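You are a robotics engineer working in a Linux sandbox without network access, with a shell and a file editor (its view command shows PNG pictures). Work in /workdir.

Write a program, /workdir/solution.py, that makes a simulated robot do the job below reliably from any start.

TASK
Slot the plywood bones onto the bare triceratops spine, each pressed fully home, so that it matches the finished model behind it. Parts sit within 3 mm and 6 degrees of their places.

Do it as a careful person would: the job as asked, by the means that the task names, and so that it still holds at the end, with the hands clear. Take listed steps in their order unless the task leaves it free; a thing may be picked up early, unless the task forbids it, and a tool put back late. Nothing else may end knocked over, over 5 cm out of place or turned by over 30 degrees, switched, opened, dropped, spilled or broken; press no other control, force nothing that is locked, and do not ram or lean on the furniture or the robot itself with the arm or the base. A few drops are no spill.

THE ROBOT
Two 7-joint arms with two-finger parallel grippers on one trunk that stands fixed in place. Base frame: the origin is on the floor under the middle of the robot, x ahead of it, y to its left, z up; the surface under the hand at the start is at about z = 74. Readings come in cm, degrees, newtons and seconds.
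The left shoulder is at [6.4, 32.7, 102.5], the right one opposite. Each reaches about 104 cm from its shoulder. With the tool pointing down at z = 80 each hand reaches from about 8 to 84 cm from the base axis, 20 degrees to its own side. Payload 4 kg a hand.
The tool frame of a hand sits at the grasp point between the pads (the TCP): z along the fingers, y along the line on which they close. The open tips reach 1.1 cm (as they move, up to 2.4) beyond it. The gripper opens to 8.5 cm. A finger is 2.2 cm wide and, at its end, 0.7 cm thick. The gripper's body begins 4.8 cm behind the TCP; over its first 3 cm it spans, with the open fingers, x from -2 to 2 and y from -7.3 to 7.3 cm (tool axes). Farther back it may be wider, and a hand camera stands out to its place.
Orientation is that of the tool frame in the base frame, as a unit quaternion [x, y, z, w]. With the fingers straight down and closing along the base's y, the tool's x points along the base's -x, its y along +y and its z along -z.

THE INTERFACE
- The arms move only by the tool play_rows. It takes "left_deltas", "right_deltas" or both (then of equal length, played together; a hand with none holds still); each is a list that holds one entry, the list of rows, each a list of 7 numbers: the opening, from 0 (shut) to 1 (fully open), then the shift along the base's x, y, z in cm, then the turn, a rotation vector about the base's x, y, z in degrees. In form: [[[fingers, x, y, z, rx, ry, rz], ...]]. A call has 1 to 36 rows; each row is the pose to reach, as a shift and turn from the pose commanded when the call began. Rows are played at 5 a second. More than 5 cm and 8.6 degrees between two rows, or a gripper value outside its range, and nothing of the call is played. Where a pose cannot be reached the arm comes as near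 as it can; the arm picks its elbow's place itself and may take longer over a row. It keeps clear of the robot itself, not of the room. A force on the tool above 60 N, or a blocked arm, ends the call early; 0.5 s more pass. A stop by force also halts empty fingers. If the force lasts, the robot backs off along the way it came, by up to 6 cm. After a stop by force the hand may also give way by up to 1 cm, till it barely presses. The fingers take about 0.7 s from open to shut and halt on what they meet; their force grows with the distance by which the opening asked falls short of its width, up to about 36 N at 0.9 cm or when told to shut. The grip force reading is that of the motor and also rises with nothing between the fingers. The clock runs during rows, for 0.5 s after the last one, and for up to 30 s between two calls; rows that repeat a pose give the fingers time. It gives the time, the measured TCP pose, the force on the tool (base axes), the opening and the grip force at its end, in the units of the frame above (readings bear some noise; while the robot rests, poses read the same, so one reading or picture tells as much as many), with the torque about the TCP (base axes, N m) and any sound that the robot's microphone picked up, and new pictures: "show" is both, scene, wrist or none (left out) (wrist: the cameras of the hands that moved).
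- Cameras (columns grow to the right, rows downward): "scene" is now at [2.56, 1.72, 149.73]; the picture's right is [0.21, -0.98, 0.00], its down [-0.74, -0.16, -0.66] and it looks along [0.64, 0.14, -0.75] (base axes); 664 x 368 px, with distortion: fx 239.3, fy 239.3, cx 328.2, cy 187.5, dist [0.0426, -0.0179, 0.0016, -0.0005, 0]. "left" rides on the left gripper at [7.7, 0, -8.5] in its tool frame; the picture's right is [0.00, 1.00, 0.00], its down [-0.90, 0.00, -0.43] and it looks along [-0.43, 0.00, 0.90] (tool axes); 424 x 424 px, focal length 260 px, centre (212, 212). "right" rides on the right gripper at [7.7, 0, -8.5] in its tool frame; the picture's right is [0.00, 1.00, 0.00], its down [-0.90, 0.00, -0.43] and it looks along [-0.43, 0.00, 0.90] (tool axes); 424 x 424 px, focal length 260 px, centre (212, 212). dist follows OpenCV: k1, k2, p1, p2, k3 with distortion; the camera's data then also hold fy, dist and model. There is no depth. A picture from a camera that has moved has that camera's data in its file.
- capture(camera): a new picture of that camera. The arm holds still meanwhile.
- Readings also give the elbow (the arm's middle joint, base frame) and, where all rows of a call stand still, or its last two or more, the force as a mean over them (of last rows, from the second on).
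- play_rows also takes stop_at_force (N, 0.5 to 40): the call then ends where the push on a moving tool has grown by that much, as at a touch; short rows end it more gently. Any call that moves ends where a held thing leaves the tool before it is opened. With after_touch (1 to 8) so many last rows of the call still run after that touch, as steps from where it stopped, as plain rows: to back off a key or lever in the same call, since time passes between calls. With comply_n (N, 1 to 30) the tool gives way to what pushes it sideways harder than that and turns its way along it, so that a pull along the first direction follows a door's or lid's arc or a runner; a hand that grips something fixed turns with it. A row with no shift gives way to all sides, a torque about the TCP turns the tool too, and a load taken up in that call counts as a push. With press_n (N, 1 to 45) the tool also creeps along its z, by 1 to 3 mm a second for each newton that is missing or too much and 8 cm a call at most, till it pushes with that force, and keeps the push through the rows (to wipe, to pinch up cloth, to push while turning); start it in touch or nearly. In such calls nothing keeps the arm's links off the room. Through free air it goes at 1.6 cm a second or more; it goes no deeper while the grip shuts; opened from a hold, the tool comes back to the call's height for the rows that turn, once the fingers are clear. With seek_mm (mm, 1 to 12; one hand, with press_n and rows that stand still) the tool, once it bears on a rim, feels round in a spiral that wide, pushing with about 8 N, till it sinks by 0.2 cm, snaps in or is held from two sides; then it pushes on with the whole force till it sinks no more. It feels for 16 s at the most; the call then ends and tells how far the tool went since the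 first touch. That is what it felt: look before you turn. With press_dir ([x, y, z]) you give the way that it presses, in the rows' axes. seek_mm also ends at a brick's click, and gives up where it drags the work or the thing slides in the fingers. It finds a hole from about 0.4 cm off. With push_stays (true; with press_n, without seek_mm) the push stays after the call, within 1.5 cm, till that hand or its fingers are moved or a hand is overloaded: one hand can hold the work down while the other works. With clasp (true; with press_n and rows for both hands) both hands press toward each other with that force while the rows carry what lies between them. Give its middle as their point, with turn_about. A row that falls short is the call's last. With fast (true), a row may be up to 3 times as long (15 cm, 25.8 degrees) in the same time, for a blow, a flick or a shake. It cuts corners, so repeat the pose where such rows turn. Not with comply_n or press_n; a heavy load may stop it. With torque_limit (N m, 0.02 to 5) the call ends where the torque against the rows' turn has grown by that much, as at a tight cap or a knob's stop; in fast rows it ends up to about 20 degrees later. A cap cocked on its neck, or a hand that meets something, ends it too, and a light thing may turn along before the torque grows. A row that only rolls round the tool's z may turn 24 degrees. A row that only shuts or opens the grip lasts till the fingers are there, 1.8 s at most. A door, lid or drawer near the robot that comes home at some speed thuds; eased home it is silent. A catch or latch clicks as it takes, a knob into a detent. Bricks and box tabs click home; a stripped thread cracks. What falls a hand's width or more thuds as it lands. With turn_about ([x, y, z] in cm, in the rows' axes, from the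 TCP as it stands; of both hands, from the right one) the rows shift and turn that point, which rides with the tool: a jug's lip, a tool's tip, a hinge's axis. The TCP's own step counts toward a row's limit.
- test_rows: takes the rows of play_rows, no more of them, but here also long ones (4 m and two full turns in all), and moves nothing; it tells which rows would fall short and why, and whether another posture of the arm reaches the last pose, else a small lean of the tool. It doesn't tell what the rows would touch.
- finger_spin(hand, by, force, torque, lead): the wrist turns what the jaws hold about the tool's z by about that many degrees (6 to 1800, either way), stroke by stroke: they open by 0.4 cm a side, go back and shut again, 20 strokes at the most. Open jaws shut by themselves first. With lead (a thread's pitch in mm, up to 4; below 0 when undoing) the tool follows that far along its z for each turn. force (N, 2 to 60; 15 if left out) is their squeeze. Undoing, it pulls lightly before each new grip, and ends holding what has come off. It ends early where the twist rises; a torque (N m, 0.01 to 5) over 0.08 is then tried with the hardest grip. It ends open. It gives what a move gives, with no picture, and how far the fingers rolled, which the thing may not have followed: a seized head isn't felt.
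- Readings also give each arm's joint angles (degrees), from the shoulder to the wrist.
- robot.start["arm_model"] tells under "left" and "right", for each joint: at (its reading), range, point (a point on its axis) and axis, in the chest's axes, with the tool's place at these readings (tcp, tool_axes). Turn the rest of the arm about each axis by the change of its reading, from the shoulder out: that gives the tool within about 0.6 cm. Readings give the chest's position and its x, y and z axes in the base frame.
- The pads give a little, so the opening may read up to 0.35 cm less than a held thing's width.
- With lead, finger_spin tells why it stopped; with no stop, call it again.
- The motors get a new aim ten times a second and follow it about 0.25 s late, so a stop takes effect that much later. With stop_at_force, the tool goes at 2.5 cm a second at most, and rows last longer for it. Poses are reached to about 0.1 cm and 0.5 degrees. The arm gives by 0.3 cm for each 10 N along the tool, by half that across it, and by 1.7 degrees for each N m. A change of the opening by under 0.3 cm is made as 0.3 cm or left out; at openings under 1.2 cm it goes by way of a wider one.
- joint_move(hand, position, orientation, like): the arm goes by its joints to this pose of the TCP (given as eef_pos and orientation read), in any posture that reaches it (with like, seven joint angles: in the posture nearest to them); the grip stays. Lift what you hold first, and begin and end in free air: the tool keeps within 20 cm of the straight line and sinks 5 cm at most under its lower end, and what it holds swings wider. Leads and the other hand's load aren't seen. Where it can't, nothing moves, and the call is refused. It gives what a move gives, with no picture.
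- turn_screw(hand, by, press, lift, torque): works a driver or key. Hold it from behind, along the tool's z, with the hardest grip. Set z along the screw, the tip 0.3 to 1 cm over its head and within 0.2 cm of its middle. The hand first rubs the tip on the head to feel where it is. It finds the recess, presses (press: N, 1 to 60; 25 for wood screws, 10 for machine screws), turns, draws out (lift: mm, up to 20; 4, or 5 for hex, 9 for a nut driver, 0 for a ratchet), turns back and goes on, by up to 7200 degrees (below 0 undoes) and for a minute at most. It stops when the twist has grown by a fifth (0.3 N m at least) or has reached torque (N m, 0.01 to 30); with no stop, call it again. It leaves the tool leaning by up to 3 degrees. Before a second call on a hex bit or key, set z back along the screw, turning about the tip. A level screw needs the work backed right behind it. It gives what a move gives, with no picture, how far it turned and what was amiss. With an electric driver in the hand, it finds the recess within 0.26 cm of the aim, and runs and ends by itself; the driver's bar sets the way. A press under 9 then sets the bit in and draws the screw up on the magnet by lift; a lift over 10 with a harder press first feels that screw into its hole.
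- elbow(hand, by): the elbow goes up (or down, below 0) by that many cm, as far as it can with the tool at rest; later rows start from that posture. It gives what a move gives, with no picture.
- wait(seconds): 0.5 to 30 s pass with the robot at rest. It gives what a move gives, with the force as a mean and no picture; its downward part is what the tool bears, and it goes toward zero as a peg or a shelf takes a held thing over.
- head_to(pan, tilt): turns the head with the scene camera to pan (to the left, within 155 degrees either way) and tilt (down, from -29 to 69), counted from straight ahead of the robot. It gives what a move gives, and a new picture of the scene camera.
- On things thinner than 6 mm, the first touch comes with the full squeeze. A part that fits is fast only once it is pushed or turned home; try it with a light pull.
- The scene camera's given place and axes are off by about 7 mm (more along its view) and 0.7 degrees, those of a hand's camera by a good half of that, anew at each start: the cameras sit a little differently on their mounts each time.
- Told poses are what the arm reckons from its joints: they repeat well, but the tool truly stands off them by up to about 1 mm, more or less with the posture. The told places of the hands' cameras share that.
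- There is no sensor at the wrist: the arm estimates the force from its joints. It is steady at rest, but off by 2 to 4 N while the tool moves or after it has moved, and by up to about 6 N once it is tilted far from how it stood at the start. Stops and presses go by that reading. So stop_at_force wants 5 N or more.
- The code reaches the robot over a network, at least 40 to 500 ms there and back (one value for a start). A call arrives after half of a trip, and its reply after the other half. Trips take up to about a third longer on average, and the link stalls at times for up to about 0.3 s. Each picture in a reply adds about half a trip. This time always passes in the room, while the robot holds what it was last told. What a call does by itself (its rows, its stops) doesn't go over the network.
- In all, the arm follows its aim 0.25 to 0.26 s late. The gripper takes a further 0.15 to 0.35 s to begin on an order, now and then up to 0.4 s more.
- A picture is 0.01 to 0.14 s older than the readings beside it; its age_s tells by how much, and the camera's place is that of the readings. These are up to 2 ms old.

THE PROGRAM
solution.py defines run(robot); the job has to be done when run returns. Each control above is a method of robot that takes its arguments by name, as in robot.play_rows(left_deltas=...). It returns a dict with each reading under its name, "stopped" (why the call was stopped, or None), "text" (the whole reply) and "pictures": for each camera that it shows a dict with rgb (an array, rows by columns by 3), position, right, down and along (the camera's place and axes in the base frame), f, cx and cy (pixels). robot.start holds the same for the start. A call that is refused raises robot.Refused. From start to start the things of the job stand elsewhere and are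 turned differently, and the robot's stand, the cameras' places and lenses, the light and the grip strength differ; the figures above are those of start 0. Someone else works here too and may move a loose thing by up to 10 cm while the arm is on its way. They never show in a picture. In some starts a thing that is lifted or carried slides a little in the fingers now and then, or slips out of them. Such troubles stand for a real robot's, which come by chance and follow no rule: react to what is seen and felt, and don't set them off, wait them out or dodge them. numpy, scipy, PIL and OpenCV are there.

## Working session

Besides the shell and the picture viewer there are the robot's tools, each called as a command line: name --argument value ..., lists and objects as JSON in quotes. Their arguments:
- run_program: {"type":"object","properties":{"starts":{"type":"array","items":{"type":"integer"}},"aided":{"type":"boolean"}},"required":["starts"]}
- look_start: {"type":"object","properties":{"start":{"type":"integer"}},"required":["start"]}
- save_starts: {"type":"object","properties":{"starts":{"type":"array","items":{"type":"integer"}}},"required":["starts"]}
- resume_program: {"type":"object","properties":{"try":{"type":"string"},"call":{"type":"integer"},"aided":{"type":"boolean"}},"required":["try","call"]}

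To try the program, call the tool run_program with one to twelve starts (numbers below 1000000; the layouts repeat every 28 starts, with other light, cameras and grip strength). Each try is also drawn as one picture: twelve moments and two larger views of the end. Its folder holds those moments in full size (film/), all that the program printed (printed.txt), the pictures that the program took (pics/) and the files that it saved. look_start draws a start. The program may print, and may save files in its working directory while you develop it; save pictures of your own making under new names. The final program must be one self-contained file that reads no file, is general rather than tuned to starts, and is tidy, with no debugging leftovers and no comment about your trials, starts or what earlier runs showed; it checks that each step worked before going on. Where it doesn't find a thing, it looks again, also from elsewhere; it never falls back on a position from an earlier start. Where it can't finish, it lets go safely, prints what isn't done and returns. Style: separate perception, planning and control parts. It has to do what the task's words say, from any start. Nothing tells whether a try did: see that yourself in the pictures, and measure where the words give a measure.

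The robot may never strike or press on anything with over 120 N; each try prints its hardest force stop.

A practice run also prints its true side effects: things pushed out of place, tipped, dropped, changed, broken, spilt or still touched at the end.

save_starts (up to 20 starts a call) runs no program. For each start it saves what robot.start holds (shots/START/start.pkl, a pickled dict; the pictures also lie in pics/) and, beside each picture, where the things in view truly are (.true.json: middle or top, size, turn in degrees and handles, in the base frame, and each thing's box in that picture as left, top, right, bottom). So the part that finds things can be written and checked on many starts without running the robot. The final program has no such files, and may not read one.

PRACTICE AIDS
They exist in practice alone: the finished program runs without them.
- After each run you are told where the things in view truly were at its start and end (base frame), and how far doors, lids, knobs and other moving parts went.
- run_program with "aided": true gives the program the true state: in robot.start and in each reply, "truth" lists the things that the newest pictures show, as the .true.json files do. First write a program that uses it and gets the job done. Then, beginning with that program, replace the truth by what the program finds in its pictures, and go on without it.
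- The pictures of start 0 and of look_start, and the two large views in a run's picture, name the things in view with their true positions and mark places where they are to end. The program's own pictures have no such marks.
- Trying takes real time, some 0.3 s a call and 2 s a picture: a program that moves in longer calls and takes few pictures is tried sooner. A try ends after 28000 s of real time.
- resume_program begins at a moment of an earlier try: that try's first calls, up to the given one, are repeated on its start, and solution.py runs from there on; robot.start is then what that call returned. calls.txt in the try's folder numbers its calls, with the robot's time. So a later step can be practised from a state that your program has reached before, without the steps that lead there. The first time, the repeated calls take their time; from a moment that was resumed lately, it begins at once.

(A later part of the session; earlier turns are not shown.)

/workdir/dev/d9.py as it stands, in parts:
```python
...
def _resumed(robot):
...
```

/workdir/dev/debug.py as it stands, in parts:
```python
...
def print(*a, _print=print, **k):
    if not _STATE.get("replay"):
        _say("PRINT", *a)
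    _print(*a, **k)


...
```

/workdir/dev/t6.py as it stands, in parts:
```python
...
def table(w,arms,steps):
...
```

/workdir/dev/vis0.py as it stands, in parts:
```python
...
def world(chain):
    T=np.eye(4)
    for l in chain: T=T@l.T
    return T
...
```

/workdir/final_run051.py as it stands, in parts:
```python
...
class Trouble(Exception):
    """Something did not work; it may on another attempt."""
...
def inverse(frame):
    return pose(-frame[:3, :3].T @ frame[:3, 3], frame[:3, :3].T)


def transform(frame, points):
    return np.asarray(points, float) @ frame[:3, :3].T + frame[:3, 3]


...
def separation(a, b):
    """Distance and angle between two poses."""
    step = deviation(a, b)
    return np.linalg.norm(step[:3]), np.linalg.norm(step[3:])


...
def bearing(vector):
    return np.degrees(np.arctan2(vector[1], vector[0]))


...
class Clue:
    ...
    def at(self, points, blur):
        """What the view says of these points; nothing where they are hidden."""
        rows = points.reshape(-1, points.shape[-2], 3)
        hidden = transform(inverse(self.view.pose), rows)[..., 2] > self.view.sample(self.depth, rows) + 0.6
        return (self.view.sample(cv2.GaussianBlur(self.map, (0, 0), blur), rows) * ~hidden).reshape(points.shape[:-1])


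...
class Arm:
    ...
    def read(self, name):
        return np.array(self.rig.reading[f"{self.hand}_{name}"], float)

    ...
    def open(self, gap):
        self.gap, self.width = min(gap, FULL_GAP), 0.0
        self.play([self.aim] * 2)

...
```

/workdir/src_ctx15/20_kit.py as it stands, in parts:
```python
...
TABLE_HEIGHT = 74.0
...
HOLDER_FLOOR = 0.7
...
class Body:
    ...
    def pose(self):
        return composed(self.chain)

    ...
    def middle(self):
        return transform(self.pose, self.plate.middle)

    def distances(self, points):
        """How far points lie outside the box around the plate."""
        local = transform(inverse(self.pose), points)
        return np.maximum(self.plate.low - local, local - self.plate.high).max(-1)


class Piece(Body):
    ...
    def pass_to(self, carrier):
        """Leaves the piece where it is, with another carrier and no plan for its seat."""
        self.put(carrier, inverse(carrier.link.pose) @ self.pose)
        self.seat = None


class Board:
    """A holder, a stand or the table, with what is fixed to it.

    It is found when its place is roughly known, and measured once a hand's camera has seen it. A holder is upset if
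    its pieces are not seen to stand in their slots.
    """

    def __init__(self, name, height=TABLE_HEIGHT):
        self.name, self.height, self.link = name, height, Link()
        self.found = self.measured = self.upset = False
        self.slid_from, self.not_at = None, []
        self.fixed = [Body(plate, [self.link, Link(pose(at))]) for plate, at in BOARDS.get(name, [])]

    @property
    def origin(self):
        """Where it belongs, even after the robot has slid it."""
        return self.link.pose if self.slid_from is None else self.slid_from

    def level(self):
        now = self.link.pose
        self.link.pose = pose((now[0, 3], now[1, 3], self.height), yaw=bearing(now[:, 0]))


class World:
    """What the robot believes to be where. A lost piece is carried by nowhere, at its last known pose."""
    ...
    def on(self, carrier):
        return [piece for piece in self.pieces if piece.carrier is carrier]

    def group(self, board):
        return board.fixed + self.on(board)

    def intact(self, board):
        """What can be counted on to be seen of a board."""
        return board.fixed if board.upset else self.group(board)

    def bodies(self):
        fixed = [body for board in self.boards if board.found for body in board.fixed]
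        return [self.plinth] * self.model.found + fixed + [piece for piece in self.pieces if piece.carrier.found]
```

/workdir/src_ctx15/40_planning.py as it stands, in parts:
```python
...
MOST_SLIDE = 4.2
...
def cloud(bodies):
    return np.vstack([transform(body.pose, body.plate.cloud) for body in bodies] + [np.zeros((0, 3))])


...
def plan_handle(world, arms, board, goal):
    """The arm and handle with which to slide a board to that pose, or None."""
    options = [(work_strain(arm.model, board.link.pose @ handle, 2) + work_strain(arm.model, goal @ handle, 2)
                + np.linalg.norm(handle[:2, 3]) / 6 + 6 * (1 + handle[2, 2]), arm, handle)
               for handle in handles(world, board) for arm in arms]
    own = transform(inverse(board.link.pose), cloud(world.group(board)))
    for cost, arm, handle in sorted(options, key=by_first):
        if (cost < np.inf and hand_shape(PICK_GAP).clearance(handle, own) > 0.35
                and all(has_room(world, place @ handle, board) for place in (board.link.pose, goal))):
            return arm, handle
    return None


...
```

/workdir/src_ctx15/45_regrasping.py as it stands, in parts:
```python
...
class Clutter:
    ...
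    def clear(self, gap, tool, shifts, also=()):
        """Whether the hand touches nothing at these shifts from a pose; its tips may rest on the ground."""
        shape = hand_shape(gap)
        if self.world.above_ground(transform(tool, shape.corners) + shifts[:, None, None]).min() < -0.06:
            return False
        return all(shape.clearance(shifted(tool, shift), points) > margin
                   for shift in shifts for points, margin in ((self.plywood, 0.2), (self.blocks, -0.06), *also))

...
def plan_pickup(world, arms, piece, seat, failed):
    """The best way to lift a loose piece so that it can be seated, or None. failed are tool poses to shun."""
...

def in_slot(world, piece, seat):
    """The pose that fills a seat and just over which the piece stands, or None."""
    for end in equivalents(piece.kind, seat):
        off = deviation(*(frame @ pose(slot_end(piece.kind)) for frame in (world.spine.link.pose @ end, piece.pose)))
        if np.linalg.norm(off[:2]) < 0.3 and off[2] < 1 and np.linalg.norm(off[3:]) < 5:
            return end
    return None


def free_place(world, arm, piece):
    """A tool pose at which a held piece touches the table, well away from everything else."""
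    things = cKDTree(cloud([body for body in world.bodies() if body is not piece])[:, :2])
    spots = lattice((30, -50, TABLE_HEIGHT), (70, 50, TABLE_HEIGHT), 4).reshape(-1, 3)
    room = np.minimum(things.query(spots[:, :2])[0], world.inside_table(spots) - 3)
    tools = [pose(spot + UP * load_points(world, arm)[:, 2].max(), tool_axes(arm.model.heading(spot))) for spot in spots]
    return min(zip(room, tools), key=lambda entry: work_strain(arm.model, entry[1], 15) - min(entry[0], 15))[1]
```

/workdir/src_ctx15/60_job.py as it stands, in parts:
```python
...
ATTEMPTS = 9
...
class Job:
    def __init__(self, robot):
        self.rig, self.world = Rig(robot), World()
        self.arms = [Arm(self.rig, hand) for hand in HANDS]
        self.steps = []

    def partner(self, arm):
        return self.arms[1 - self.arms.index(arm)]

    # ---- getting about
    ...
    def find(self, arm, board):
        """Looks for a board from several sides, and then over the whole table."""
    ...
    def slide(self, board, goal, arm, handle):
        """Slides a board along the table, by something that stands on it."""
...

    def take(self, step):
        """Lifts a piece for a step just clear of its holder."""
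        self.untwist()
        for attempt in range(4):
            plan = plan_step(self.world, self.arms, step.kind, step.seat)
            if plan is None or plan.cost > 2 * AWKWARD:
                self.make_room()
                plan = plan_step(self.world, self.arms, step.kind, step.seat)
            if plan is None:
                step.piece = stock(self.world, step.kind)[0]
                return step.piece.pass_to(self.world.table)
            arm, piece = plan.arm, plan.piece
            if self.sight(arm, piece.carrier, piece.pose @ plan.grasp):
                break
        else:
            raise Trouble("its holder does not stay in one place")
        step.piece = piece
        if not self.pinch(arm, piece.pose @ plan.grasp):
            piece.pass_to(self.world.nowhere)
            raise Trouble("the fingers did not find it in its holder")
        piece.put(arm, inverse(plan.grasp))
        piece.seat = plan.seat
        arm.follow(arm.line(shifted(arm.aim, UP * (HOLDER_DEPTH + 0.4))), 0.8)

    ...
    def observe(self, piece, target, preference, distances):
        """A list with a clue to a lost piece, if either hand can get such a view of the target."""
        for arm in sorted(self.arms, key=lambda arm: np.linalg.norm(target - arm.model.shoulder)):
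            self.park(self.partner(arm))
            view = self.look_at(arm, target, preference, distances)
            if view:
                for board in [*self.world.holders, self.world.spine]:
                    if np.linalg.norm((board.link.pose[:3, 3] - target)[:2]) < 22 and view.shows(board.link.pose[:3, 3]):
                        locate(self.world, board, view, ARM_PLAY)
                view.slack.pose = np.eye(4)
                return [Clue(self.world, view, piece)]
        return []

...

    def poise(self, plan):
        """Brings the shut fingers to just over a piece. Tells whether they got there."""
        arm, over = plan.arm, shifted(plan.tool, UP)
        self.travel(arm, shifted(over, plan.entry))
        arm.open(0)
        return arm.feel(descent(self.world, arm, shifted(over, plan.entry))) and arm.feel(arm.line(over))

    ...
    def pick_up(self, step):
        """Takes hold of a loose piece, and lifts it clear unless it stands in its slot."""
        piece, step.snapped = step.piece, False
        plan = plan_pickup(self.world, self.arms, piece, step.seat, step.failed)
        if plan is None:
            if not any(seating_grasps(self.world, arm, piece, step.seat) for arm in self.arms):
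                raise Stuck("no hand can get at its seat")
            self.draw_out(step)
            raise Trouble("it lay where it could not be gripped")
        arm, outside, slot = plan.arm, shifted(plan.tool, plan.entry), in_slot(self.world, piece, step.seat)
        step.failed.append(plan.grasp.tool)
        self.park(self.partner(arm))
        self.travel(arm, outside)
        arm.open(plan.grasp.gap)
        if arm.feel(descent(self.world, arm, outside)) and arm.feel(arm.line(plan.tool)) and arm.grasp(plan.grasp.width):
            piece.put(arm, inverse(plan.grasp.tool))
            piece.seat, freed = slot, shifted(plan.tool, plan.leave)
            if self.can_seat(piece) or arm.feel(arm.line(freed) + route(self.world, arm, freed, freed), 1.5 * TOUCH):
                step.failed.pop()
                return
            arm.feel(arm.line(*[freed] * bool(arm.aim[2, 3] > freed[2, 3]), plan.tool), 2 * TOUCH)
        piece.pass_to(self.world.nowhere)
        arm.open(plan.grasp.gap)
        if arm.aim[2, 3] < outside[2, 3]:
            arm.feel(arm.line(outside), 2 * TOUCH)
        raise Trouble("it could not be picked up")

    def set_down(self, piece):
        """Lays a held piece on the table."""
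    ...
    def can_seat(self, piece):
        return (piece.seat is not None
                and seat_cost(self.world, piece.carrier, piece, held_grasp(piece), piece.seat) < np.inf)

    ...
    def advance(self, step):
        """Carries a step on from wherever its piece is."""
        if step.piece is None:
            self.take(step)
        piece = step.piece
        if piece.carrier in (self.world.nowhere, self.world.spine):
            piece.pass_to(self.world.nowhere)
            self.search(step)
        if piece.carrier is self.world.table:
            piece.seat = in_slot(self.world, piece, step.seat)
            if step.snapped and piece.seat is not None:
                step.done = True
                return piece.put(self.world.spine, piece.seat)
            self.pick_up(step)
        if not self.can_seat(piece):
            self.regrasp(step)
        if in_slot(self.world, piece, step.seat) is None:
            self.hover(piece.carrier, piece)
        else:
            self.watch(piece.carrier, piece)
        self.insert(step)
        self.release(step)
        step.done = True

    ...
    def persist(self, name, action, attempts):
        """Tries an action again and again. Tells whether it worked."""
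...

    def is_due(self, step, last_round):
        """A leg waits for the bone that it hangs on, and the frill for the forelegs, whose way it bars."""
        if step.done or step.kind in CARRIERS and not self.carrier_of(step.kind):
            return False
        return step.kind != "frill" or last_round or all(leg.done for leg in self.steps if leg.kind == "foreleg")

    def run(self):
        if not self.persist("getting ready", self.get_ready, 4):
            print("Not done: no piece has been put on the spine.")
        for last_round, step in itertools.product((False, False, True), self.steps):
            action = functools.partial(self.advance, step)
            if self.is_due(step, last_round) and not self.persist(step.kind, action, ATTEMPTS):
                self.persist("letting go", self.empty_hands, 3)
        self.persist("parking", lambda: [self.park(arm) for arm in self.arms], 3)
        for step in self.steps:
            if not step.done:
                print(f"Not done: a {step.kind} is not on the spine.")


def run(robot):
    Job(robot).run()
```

```bash
cd /workdir && grep -n "MOST_SLIDE" src/*.py | head -2; python3 - <<'EOF'
def edit(p,*pairs):
    s=open(p).read()
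    for a,b in pairs:
        assert s.count(a)==1,(p,a,s.count(a))
        s=s.replace(a,b)
    open(p,'w').write(s)

edit('src/20_kit.py',
("""    its pieces are not seen to stand in their slots.
    \"\"\"""","""    its pieces are not seen to stand in their slots. stood holds its pose and origin from before a hand worked near it.
    \"\"\""""),
("        self.slid_from, self.not_at = None, []","        self.slid_from, self.stood, self.not_at = None, None, []"),
("""    def intact(self, board):""","""    def loose(self):
        return self.on(self.table) + self.on(self.nowhere)

    def intact(self, board):"""))

edit('src/40_planning.py',
("    own = transform(inverse(board.link.pose), cloud(world.group(board)))","    own = transform(inverse(board.link.pose), cloud(world.group(board) + world.loose()))"))

edit('src/45_regrasping.py',
("""def in_slot(world, piece, seat):""",'''def neighbours(world, piece):
    """The pieces that stand close by a loose one which lies on their holder; the nearest first."""
    under = np.r_[piece.middle[:2], TABLE_HEIGHT + HOLDER_FLOOR]
    gaps = [(other.distances(cloud([piece])).min(), other) for holder in world.holders
            if holder.fixed[0].distances(under[None])[0] < 0.5 for other in world.on(holder)]
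    return [other for gap, other in sorted(gaps, key=by_first) if gap < 3]


def in_slot(world, piece, seat):'''),
("cloud([body for body in world.bodies() if body is not piece])[:, :2])\n    spots","cloud([body for body in world.bodies() + world.loose() if body is not piece])[:, :2])\n    spots"))

edit('src/60_job.py',
("""        self.steps = []

    def partner(self, arm):
        return self.arms[1 - self.arms.index(arm)]
""","""        self.steps, self.last_round = [], False

    def partner(self, arm):
        return self.arms[1 - self.arms.index(arm)]

    def nearest_first(self, point):
        return sorted(self.arms, key=lambda arm: np.linalg.norm(point - arm.model.shoulder))
"""),
("        for arm in sorted(self.arms, key=lambda arm: np.linalg.norm(target - arm.model.shoulder)):","        for arm in self.nearest_first(target):"),
("""    def take(self, step):
""",'''    def put_back(self, board):
        """Slides a board back to where it stood, if it has been pushed too far from its place."""
        was, origin = board.stood
        for attempt in range(4):
            self.find(self.nearest_first(board.link.pose[:3, 3])[0], board)
            board.slid_from = origin
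            if np.all(np.array(separation(origin, board.link.pose)) < (MOST_SLIDE + 0.4, 24)):
                board.stood = None
                return
            handle = attempt < 3 and plan_handle(self.world, self.arms, board, was)
            if not handle:
                return
            for piece in self.world.on(self.world.table):
                piece.pass_to(self.world.nowhere)
            self.slide(board, was, *handle)

    def tidy(self):
        """With both hands empty, checks the boards near which a loose piece has been handled."""
        for board in self.world.boards:
            if board.stood and not any(arm.width for arm in self.arms):
                self.put_back(board)

    def take(self, step):
'''),
("""    def poise(self, plan):
""",'''    def mind_boards(self, piece):
        """Notes how the boards stand that may be pushed while a loose piece is got at."""
        for board in [*self.world.holders, self.world.spine]:
            if not board.stood and board.fixed[0].distances(cloud([piece])).min() < 6:
                board.stood = board.link.pose, board.origin

    def make_way(self, step):
        """Takes away a piece that pens in a loose one on their holder. Tells whether there was one to be got at."""
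        for piece in neighbours(self.world, step.piece):
            other = next(each for each in self.steps if each.kind == piece.kind and not each.piece)
            if plan_pickup(self.world, self.arms, piece, other.seat, []):
                other.piece = piece
                piece.pass_to(self.world.table)
                self.carry_out(other)
                step.piece.pass_to(self.world.nowhere)
                step.failed.clear()
                return True
        return False

    def poise(self, plan):
'''),
("""        plan = plan_pickup(self.world, self.arms, piece, step.seat, step.failed)
        if plan is None:
""","""        plan = plan_pickup(self.world, self.arms, piece, step.seat, step.failed)
        if (plan is None or len(step.failed) > 1) and self.make_way(step):
            raise Trouble("it was penned in on its holder")
        self.mind_boards(piece)
        if plan is None:
"""),
('''        """Carries a step on from wherever its piece is."""
        if step.piece is None:''','''        """Carries a step on from wherever its piece is. One that is only in another's way is laid on the table."""
        self.tidy()
        if step.piece is None:'''),
("""            self.pick_up(step)
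        if not self.can_seat(piece):""","""            self.pick_up(step)
        if not self.is_due(step):
            return self.set_down(piece)
        if not self.can_seat(piece):"""),
("""    def is_due(self, step, last_round):""","""    def carry_out(self, step):
        if not self.persist(step.kind, functools.partial(self.advance, step), ATTEMPTS):
            self.persist("letting go", self.empty_hands, 3)

    def is_due(self, step):"""),
('''step.kind != "frill" or last_round or all(''','''step.kind != "frill" or self.last_round or all('''),
("""        for last_round, step in itertools.product((False, False, True), self.steps):
            action = functools.partial(self.advance, step)
            if self.is_due(step, last_round) and not self.persist(step.kind, action, ATTEMPTS):
                self.persist("letting go", self.empty_hands, 3)
""","""        for last_round, step in itertools.product((False, False, True), self.steps):
            self.last_round = last_round
            if self.is_due(step):
                self.carry_out(step)
        self.persist("tidying", self.tidy, 2)
"""),
("""                print(f"Not done: a {step.kind} is not on the spine.")
""","""                print(f"Not done: a {step.kind} is not on the spine.")
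        for board in self.world.boards:
            if board.stood:
                print(f"Not done: the {board.name} may be out of its place.")
"""))
EOF
awk 'length>124' src/*.py; sed -n 128,156p src/20_kit.py | grep -nE "def |class "; grep -n "def pass_to" -A4 src/20_kit.py; grep -n "def cloud" -A3 src/*.py; grep -n "^def run" -A22 dev/debug.py
cat > dev/d11.py <<'EOF'
# practice only: goes on with the job from the resumed moment
def run(robot):
    job, holder, step = _resumed(robot)
    job.get_ready = lambda: None
    job.run()
    print("done", sum(s.done for s in job.steps), "holder", holder.link.pose[:2, 3].round(1), round(bearing(holder.link.pose[:, 0])))
EOF
python3 dev/build.py dev/d9.py dev/d11.py
```

```text
src/40_planning.py:11:MOST_SLIDE = 4.2
src/40_planning.py:373:        goal = shifted(board.origin @ pose(yaw=angle), MOST_SLIDE * turn(UP * direction)[:, 0])
6:class Piece(Body):
9:    def __init__(self, kind, carrier, frame):
15:    def put(self, carrier, frame):
19:    def pass_to(self, carrier):
25:class Board:
146:    def pass_to(self, carrier):
147-        """Leaves the piece where it is, with another carrier and no plan for its seat."""
148-        self.put(carrier, inverse(carrier.link.pose) @ self.pose)
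149-        self.seat = None
150-
src/25_hand.py:51:    def cloud(self):
src/25_hand.py-52-        """Points along the edges."""
src/25_hand.py-53-        pairs = [pair for i in range(4) for pair in ((i, (i + 1) % 4), (i + 4, (i + 1) % 4 + 4), (i, i + 4))]
src/25_hand.py-54-        return np.vstack([np.linspace(a, b, int(np.linalg.norm(b - a) / (0.5 - 0.08 * min(a[2], b[2], 0))) + 2)
--
src/40_planning.py:109:def cloud(bodies):
src/40_planning.py-110-    return np.vstack([transform(body.pose, body.plate.cloud) for body in bodies] + [np.zeros((0, 3))])
src/40_planning.py-111-
src/40_planning.py-112-
213:def run(robot):
214-    job = _STATE["job"] = Job(robot)
215-    _STATE["now"] = robot.start.get("truth")
216-    try:
217-        job.run()
218-    except Exception:
219-        _say(_tb.format_exc()); print(_tb.format_exc()[-300:])
220-    finally:
221-        print("done", sum(s.done for s in job.steps), "CPU", round(_time.process_time()), "calls", _STATE["n"], "t", job.rig.reading["t"])
222-        if not _STATE.get("replay"):
223-            _pickle.dump((robot.start, _LOG), open("log.pkl", "wb"))
3109 lines
```

resume_program --try "052_start267" --call 125 --aided true

```text
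start 267: the program ran to its end; ended at 4659 s after 1509 calls; force stops 0; side effects: none; picture: runs/055_start267/film.png
truly, at the start (base frame, cm): dinosaur spine middle [61.6, -7.6, 80.8], turned -76.0 degrees; middle rib middle [59.0, 29.4, 78.1], turned -178.0 degrees; long rib middle [63.3, 30.3, 78.9], turned -178.0 degrees; short rib middle [54.6, 29.2, 77.4], turned -178.0 degrees; brown hip bone middle [63.7, 20.8, 77.3], turned -178.0 degrees; green hind leg middle [68.8, -32.7, 79.6], turned -91.0 degrees; green hind leg middle [68.7, -40.7, 79.6], turned -91.0 degrees; yellow shoulder bone middle [59.3, 20.6, 77.3], turned -178.0 degrees; blue foreleg middle [63.8, -32.7, 79.3], turned -91.0 degrees; blue foreleg middle [63.7, -40.7, 79.3], turned -91.0 degrees; orange frill middle [55.0, 19.9, 77.7], turned -178.0 degrees; leg holder middle [66.3, -36.7, 74.9], turned -91.0 degrees; bone holder middle [59.2, 24.6, 74.9], turned -88.0 degrees
truly, at the end (base frame, cm): dinosaur spine middle [61.6, -7.6, 80.8], turned -76.0 degrees; middle rib middle [37.6, 25.6, 80.8], turned -29.0 degrees; long rib middle [37.7, 25.9, 86.2], turned -28.0 degrees; short rib middle [37.7, 25.7, 76.7], turned 151.0 degrees; brown hip bone middle [60.0, -1.5, 86.1], turned -75.0 degrees; green hind leg middle [44.7, -34.0, 78.9], turned 178.0 degrees; green hind leg middle [37.2, 9.0, 78.9], turned -127.0 degrees; yellow shoulder bone middle [42.0, -50.2, 76.6], turned 65.0 degrees; blue foreleg middle [63.8, -32.7, 79.3], turned -90.0 degrees; blue foreleg middle [63.7, -40.7, 79.3], turned -90.0 degrees; orange frill middle [46.0, -13.9, 77.0], turned -65.0 degrees
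 has no attribute 'home'
hind leg: 'NoneType' object has no attribute 'home'
hind leg: 'NoneType' object has no attribute 'home'
hind leg: 'NoneType' object has no attribute 'home'
hind leg: 'NoneType' object has no attribute 'home'
middle rib: the piece slipped out of the left hand
middle rib: 'NoneType' object has no attribute 'home'
middle rib: 'NoneType' object has no attribute 'home'
middle rib: 'NoneType' object has no attribute 'home'
middle rib: 'NoneType' object has no attribute 'home'
middle rib: 'NoneType' object has no attribute 'home'
middle rib: 'NoneType' object has no attribute 'home'
middle rib: 'NoneType' object has no attribute 'home'
middle rib: 'NoneType' object has no attribute 'home'
long rib: 'NoneType' object has no attribute 'home'
long rib: 'NoneType' object has no attribute 'home'
long rib: 'NoneType' object has no attribute 'home'
long rib: 'NoneType' object has no attribute 'home'
long rib: 'NoneType' object has no attribute 'home'
long rib: 'NoneType' object has no attribute 'home'
long rib: 'NoneType' object has no attribute 'home'
long rib: 'NoneType' object has no attribute 'home'
long rib: 'NoneType' object has no attribute 'home'
short rib: 'NoneType' object has no attribute 'home'
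short rib: it is not to be seen how it lies in the hand
short rib: 'NoneType' object has no attribute 'home'
short rib: 'NoneType' object has no attribute 'home'
short rib: 'NoneType' object has no attribute 'home'
short rib: 'NoneType' object has no attribute 'home'
short rib: 'NoneType' object has no attribute 'home'
short rib: it is not to be seen how it lies in the hand
short rib: it could not be picked up
frill: the piece slipped out of the left hand
frill: 'NoneType' object has no attribute 'home'
frill: 'NoneType' object has no attribute 'home'
frill: 'NoneType' object has no attribute 'home'
frill: 'NoneType' object has no attribute 'home'
frill: 'NoneType' object has no attribute 'home'
frill: 'NoneType' object has no attribute 'home'
frill: 'NoneType' object has no attribute 'home'
frill: 'NoneType' object has no attribute 'home'
Not done: a shoulder bone is not on the spine.
Not done: a hind leg is not on the spine.
Not done: a hind leg is not on the spine.
Not done: a foreleg is not on the spine.
Not done: a foreleg is not on the spine.
Not done: a middle rib is not on the spine.
Not done: a long rib is not on the spine.
Not done: a short rib is not on the spine.
Not done: a frill is not on the spine.
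done 1 holder [60.7 23. ] -82
```

```bash
cd /workdir; ls; ls src dev | head -120; cat dev/d9.py; echo ------; cat dev/d11.py; echo -----; cat dev/debug.py
```

```text
__pycache__
cases
dev
final_run023.py
final_run035.py
final_run040.py
final_run047.py
final_run051.py
gauges
lines.txt
pics
runs
shots
solution.py
src
src_ctx11
src_ctx12
src_ctx13
src_ctx14
src_ctx15
src_ctx4
src_ctx5
src_ctx6
src_ctx7
src_ctx8
src_ctx9
start0
v
dev:
b1.py
b2.py
b3.py
b4.py
b5.py
base.py
base2.py
build.py
caps.py
cases.py
check.py
cover.py
d1.py
d10.py
d11.py
d2.py
d3.py
d4.py
d5.py
d6.py
d7.py
d8.py
d9.py
debug.py
drops.py
end023.txt
end024.txt
end035.txt
end036.txt
end040.txt
end047.txt
end051.txt
end052.txt
ex1.py
ex2.py
ex3.py
ex4.py
f1.py
f2.py
f3.py
g1.py
g2.py
g3.py
g4.py
g5.py
g6.py
g7.py
gauges.py
h1.py
h2.py
h3.py
h4.py
h5.py
h6.py
h7.py
h8.py
k1.py
kin.py
known.pkl
known0.pkl
lay.py
load.py
loose0.py
mk_edge.py
mont.py
presses.py
reach.py
replay.py
s1.py
s2.py
short.sh
show.py
slips.py
stats.py
sub.py
t1.py
t10.py
t2.py
t3.py
t4.py
t5.py
t6.py
t7.py
t8.py
t9.py
truth.py
u1.py
u2.py
v1.py
v2.py
v3.py
v4.py
v5.py
v6.py
v7.py
v8.py
v9.py
vis0.py
w1.py
w2.py
w3.py
w4.py
w5.py
w6.py
w7.py
w8.py
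w9.py
x1.py
x10.py
x2.py
x3.py
x4.py
x5.py
x6.py
x7.py
x8.py
x9.py
y1.py
y2.py
# practice only: from 052_start267 call 125 on (hip seated, shoulder flat on the bone holder), tries drags
def _resumed(robot):
    for hand in HANDS:
        robot.start["pictures"][hand] = robot.capture(camera=hand)["pictures"][hand]
    job = Job(robot)
    w = job.world
    holder = [h for h in w.holders if "bone" in h.name][0]
    legs = [h for h in w.holders if h is not holder][0]
    for board, (x, y, yaw) in ((w.spine, (61.6, -7.6, -76)), (holder, (61.1, 22.9, -81)), (legs, (66.3, -36.7, -91))):
        board.link.pose, board.found = pose((x, y, board.height), yaw=yaw), True
    job.steps = [Step(kind, seat) for kind, seat in seats(("middle rib", "long rib", "short rib"))]
    hip, shoulder = job.steps[:2]
    for step in (hip, shoulder):
        step.piece = next(p for p in w.pieces if p.kind == step.kind)
    hip.piece.seat, hip.done = hip.seat, True
    hip.piece.put(w.spine, hip.seat)
    shoulder.piece.pass_to(w.nowhere)
    for arm in job.arms:
        job.straighten(arm)
    job.overview()
    for arm in job.arms:
        job.prepare(arm)
    return job, holder, shoulder


def _tell(label, holder, piece):
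    h, p = holder.link.pose, inverse(holder.link.pose) @ piece.pose
    print(label, "holder", h[:2, 3].round(1), round(bearing(h[:, 0])), "piece on it", transform(p, piece.plate.middle).round(1),
          round(bearing(p[:, 0])), "normal", p[:3, 1].round(2))
------
# practice only: goes on with the job from the resumed moment
def run(robot):
    job, holder, step = _resumed(robot)
    job.get_ready = lambda: None
    job.run()
    print("done", sum(s.done for s in job.steps), "holder", holder.link.pose[:2, 3].round(1), round(bearing(holder.link.pose[:, 0])))
-----


# ---------------------------------------------------------------- development logging
import pickle as _pickle, time as _time, traceback as _tb
np.set_printoptions(suppress=True, linewidth=220, precision=2)
_LOG = []
_STATE = {"depth": 0, "truth": {}, "n": 0, "job": None}


def _say(*a):
    line = "  " * _STATE["depth"] + " ".join(str(x) for x in a)
    if _STATE.get("replay"):
        print(line, flush=True)
    else:
        with open("trace.txt", "a") as f:
            f.write(line + "\n")


def _name(x):
    for k in ("hand", "kind", "name"):
        if isinstance(getattr(x, k, None), str):
            return getattr(x, k)
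    if isinstance(x, np.ndarray) and x.shape == (4, 4):
        return str(x[:3, 3].round(1))
    return x if isinstance(x, (str, int, float, bool, type(None))) else ""


def _wrap(owner, name, after=None):
    get = owner.__getitem__ if isinstance(owner, dict) else lambda n: getattr(owner, n)
    try:
        f = get(name)
    except (KeyError, AttributeError):
        return

    def g(*a, **k):
        _say(">", name, *[_name(x) for x in a])
        _STATE["depth"] += 1
        t = _time.process_time()
        try:
            r = f(*a, **k)
            if after:
                after(r, *a)
            if isinstance(r, (bool, np.bool_)) or _time.process_time() - t > 3:
                _say("=", _name(r), f"cpu {_time.process_time() - t:.1f}")
            return r
        except Trouble as e:
            _say("TROUBLE", e)
            raise
        except Exception:
            _say("CRASH", _tb.format_exc()[-900:])
            raise
        finally:
            _STATE["depth"] -= 1
    if isinstance(owner, dict):
        owner[name] = g
    else:
        setattr(owner, name, g)


_call = Rig.call


def _logged_call(self, name, **k):
    try:
        r = _call(self, name, **k)
    except Trouble as e:
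        _LOG.append((name, k, "refused " + str(e)))
        _say("REFUSED", name, e)
        raise
    _LOG.append((name, k, r))
    _STATE["n"] += 1
    for t in r.get("truth") or []:
        _STATE["truth"].setdefault(t["name"], []).append(t)
    _STATE["now"] = r.get("truth") or _STATE.get("now")
    heard = [l for l in r["text"].split("\n") if "heard" in l]
    if name in ("play_rows", "joint_move", "wait", "elbow"):
        hands = [h for h in HANDS if h + "_deltas" in k or k.get("hand") == h]
        for h in hands:
            n = len(k.get(h + "_deltas", [[]])[0])
            _say(f"#{_STATE['n']} t{r['t']:.0f} {h[0]} {n}r" + name * (n == 0), np.array(r[h + "_eef_pos"]), "F", np.array(r[h + "_contact_force"]), "gap", r[h + "_finger_gap"],
                 np.round(r[h + "_joint angles"]).astype(int).tolist(), "STOP " + str(r["stopped"]) if r["stopped"] else "", *heard)
    else:
        _say(f"#{_STATE['n']} {name}", k if name != "test_rows" else r["text"], *heard)
    return r


Rig.call = _logged_call
_best_fit = best_fit


def best_fit(scenes, freedom, guesses, rate, *more, **named):
    ratings = []

    def rated(found):
        ratings.append(rate(found))
        return ratings[-1]
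    r = _best_fit(scenes, freedom, guesses, rated, *more, **named)
    _say("fit", np.round(ratings, 2), "slack", *[deviation(np.eye(4), v.slack.pose) for v, _ in scenes if v.slack in freedom])
    _STATE["scenes"] = scenes
    if _STATE.get("hook"):
        _STATE["hook"](scenes, ratings)
    return r


def _board(b):
    p = b.link.pose
    c = transform(p, (-0.575, 0, 0)) if b.name in ("spine", "finished model") else p[:3, 3]
    true = [t for t in _STATE.get("now") or [] if t["name"].endswith(b.name)]
    extra = ("ERR", c[:2] - true[0]["centre"][:2], round(wrapped(bearing(p[:, 0]) - true[0]["yaw"]), 1)) if true else ()
    _say(b.name, c, round(bearing(p[:, 0]), 1), *extra)


def _after_gauge(r, world, piece, own, other):
    _board(world.spine)
    job = _STATE["job"]
    _say("grip", deviation(_STATE["grip"], piece.link.pose), "mounted", *[deviation(b.seat, b.link.pose)[3:].round(1) for b in world.on(world.spine)[:2]])
    _say("piece off seat", deviation(job.home(piece) @ piece.link.pose @ pose(slot_end(piece.kind)), piece.pose @ pose(slot_end(piece.kind))))


def _after_pick(r, job, step):
    piece = step.piece
    if piece.carrier in job.arms:
        grasp = inverse(piece.link.pose)
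        _STATE["grip"] = piece.link.pose.copy()
        _say("holds", piece.kind, piece.carrier.hand, "tilt", round(np.degrees(np.arccos(-grasp[2, 2]))), "tool in piece", grasp[:3, 3], "pad", round(pad_area(piece.plate, grasp), 1))


def _true(piece):
    true = [t for t in _STATE.get("now") or [] if t["name"].endswith(piece.kind)]
    if not true:
        return "no truth"
    t = min(true, key=lambda t: np.linalg.norm(piece.middle - t["centre"]))
    return f"ERR {piece.middle - t['centre']} tilt {np.degrees(np.arccos(piece.pose[2, 2])):.0f}/{t.get('tilt')}"


def _grasp(g):
    return f"{'face' if g.width == PLY else 'edge'} w{g.width:.1f} wk{g.weakness:.1f} at {g.tool[:3, 3]} fwd {g.tool[:3, 2]}"


def _after_held(r, world, piece, views, by_faces):
    _say("in hand", deviation(_STATE["grip"], piece.link.pose), _true(piece))
    _STATE["grip"] = piece.link.pose.copy()


_G = globals()
_view_init, _locate_stray, _plan_pickup, _CASES = View.__init__, locate_stray, plan_pickup, []


def _keeping_init(self, picture, mount):
    _view_init(self, picture, mount)
    self._picture, self._truth = picture, _STATE.get("now")


def _case(what, w, piece, **more):
    true = {}
    _CASES.append(dict(what=what, n=_STATE["n"], boards={b.name: b.link.pose.copy() for b in w.boards}, table=w.table_top, index=w.pieces.index(piece),
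                       pieces=[(p.kind, getattr(p.carrier, "name", None) or p.carrier.hand, p.link.pose.copy(), p.seat) for p in w.pieces], **more))
    _pickle.dump(_CASES, open(_STATE.get("folder", ".") + "/cases.pkl", "wb"))


def locate_stray(world, piece, clues, lost_at, usual):
    r = _locate_stray(world, piece, clues, lost_at, usual)
    _case("stray", world, piece, lost_at=lost_at, usual=usual, rating=r,
          views=[dict(picture=c.view._picture, mount=c.view.chain[1].pose, mask=c.view.mask, truth=c.view._truth) for c in clues])
    return r


def plan_pickup(world, arms, piece, seat, failed):
    _case("pickup", world, piece, seat=seat, failed=list(failed))
    return _plan_pickup(world, arms, piece, seat, failed)


View.__init__ = _keeping_init
_wrap(_G, "locate", lambda r, w, b, *a: _board(b))
_wrap(_G, "survey", lambda r, w, *v: [_board(b) for b in w.boards])
_wrap(_G, "calibrate", lambda r, w, m, s: (_say("mount", deviation(np.eye(4), m.pose)), [_board(b) for b in {b for _, b, _ in s}]))
_wrap(_G, "rib_evidence", lambda r, *a: _say({"".join(x[0] for x in k): round(v) for k, v in r.items()}))
_wrap(_G, "gauge", _after_gauge)
_wrap(_G, "gauge_spin")
_wrap(_G, "gauge_seated", lambda r, w, p, v: _say("seated", deviation(p.seat, p.link.pose)))
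_wrap(Job, "take", _after_pick)
_wrap(Job, "pick_up", _after_pick)
_wrap(Job, "hand_over", lambda r, job, piece, *a: _STATE.update(grip=piece.link.pose.copy()))
_wrap(_G, "gauge_held", _after_held)
_wrap(_G, "locate_stray", lambda r, w, p, *a: _say(f"stray {r:.2f}", p.middle, "normal", p.pose[:3, 1], _true(p)))
_wrap(_G, "plan_pickup", lambda r, *a: r and _say(r.arm.hand, f"cost {r.cost:.1f}", _grasp(r.grasp), "dir", r.tool[:3, 2], "in", r.entry, "out", r.leave))
_relay_plan = Relay.plan


def _logged_plan(self, arm, held, *a, **k):
    r = _relay_plan(self, arm, held, *a, **k)
    if not a:
        _say(f"relay {r[0]:.1f}", r[1] and _grasp(r[1]), *[(r[2] @ g.tool)[:3, 2] for g in (held, r[1]) if r[1]])
    return r


Relay.plan = _logged_plan
for _n in [n for n in vars(Job) if not n.startswith("_") and n not in ("take", "pick_up", "hand_over", "measure", "run", "partner", "home", "look", "travel",
                                                                    "park", "can_seat", "carrier_of", "look_at", "persist", "press")]:
    _wrap(Job, _n)
_wrap(Arm, "press")
for _n in ("plan_drag", "plan_push"):
    _wrap(_G, _n, lambda r, *a: _say(*((r.arm.hand, f"cost {r.cost:.1f}", "tip", transform(r.tool, UP * 2.44), "dir", r.tool[:3, 2], "in", r.entry, "by", r.leave) if r else ["none"])))
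_wrap(_G, "plan_slide", lambda r, *a: r and _say(r[0].name, r[1][:3, 3] - r[0].link.pose[:3, 3], deviation(r[0].link.pose, r[1])[5], r[2].hand, r[3][:3, 3]))


def print(*a, _print=print, **k):
    if not _STATE.get("replay"):
        _say("PRINT", *a)
    _print(*a, **k)


def run(robot):
    job = _STATE["job"] = Job(robot)
    _STATE["now"] = robot.start.get("truth")
    try:
        job.run()
    except Exception:
        _say(_tb.format_exc()); print(_tb.format_exc()[-300:])
    finally:
        print("done", sum(s.done for s in job.steps), "CPU", round(_time.process_time()), "calls", _STATE["n"], "t", job.rig.reading["t"])
        if not _STATE.get("replay"):
            _pickle.dump((robot.start, _LOG), open("log.pkl", "wb"))
```

```bash
cd /workdir; wc -l src/*; diff -r src_ctx15 src
```

```text
    26 src/00_head.py
   147 src/10_geometry.py
   222 src/20_kit.py
    74 src/25_hand.py
   325 src/30_perception.py
   187 src/35_estimation.py
   220 src/36_strays.py
   423 src/40_planning.py
   379 src/45_regrasping.py
   167 src/50_control.py
   660 src/60_job.py
  2830 total
diff -r src_ctx15/20_kit.py src/20_kit.py
156c156
<     its pieces are not seen to stand in their slots.
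---
>     its pieces are not seen to stand in their slots. stood holds its pose and origin from before a hand worked near it.
162c162
<         self.slid_from, self.not_at = None, []
---
>         self.slid_from, self.stood, self.not_at = None, None, []
211a212,214
> 
>     def loose(self):
>         return self.on(self.table) + self.on(self.nowhere)
diff -r src_ctx15/40_planning.py src/40_planning.py
394c394
<     own = transform(inverse(board.link.pose), cloud(world.group(board)))
---
>     own = transform(inverse(board.link.pose), cloud(world.group(board) + world.loose()))
diff -r src_ctx15/45_regrasping.py src/45_regrasping.py
355a356,363
> def neighbours(world, piece):
>     """The pieces that stand close by a loose one which lies on their holder; the nearest first."""
>     under = np.r_[piece.middle[:2], TABLE_HEIGHT + HOLDER_FLOOR]
>     gaps = [(other.distances(cloud([piece])).min(), other) for holder in world.holders
>             if holder.fixed[0].distances(under[None])[0] < 0.5 for other in world.on(holder)]
>     return [other for gap, other in sorted(gaps, key=by_first) if gap < 3]
> 
> 
367c375
<     things = cKDTree(cloud([body for body in world.bodies() if body is not piece])[:, :2])
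---
>     things = cKDTree(cloud([body for body in world.bodies() + world.loose() if body is not piece])[:, :2])
diff -r src_ctx15/60_job.py src/60_job.py
25c25
<         self.steps = []
---
>         self.steps, self.last_round = [], False
29a30,32
>     def nearest_first(self, point):
>         return sorted(self.arms, key=lambda arm: np.linalg.norm(point - arm.model.shoulder))
> 
206a210,231
>     def put_back(self, board):
>         """Slides a board back to where it stood, if it has been pushed too far from its place."""
>         was, origin = board.stood
>         for attempt in range(4):
>             self.find(self.nearest_first(board.link.pose[:3, 3])[0], board)
>             board.slid_from = origin
>             if np.all(np.array(separation(origin, board.link.pose)) < (MOST_SLIDE + 0.4, 24)):
>                 board.stood = None
>                 return
>             handle = attempt < 3 and plan_handle(self.world, self.arms, board, was)
>             if not handle:
>                 return
>             for piece in self.world.on(self.world.table):
>                 piece.pass_to(self.world.nowhere)
>             self.slide(board, was, *handle)
> 
>     def tidy(self):
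>         """With both hands empty, checks the boards near which a loose piece has been handled."""
>         for board in self.world.boards:
>             if board.stood and not any(arm.width for arm in self.arms):
>                 self.put_back(board)
> 
235c260
<         for arm in sorted(self.arms, key=lambda arm: np.linalg.norm(target - arm.model.shoulder)):
---
>         for arm in self.nearest_first(target):
281a307,325
>     def mind_boards(self, piece):
>         """Notes how the boards stand that may be pushed while a loose piece is got at."""
>         for board in [*self.world.holders, self.world.spine]:
>             if not board.stood and board.fixed[0].distances(cloud([piece])).min() < 6:
>                 board.stood = board.link.pose, board.origin
> 
>     def make_way(self, step):
>         """Takes away a piece that pens in a loose one on their holder. Tells whether there was one to be got at."""
>         for piece in neighbours(self.world, step.piece):
>             other = next(each for each in self.steps if each.kind == piece.kind and not each.piece)
>             if plan_pickup(self.world, self.arms, piece, other.seat, []):
>                 other.piece = piece
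>                 piece.pass_to(self.world.table)
>                 self.carry_out(other)
>                 step.piece.pass_to(self.world.nowhere)
>                 step.failed.clear()
>                 return True
>         return False
> 
309a354,356
>         if (plan is None or len(step.failed) > 1) and self.make_way(step):
>             raise Trouble("it was penned in on its holder")
>         self.mind_boards(piece)
514c561,562
<         """Carries a step on from wherever its piece is."""
---
>         """Carries a step on from wherever its piece is. One that is only in another's way is laid on the table."""
>         self.tidy()
526a575,576
>         if not self.is_due(step):
>             return self.set_down(piece)
582c632,636
<     def is_due(self, step, last_round):
---
>     def carry_out(self, step):
>         if not self.persist(step.kind, functools.partial(self.advance, step), ATTEMPTS):
>             self.persist("letting go", self.empty_hands, 3)
> 
>     def is_due(self, step):
586c640
<         return step.kind != "frill" or last_round or all(leg.done for leg in self.steps if leg.kind == "foreleg")
---
>         return step.kind != "frill" or self.last_round or all(leg.done for leg in self.steps if leg.kind == "foreleg")
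592,594c646,649
<             action = functools.partial(self.advance, step)
<             if self.is_due(step, last_round) and not self.persist(step.kind, action, ATTEMPTS):
<                 self.persist("letting go", self.empty_hands, 3)
---
>             self.last_round = last_round
>             if self.is_due(step):
>                 self.carry_out(step)
>         self.persist("tidying", self.tidy, 2)
598a654,656
>         for board in self.world.boards:
>             if board.stood:
>                 print(f"Not done: the {board.name} may be out of its place.")
```

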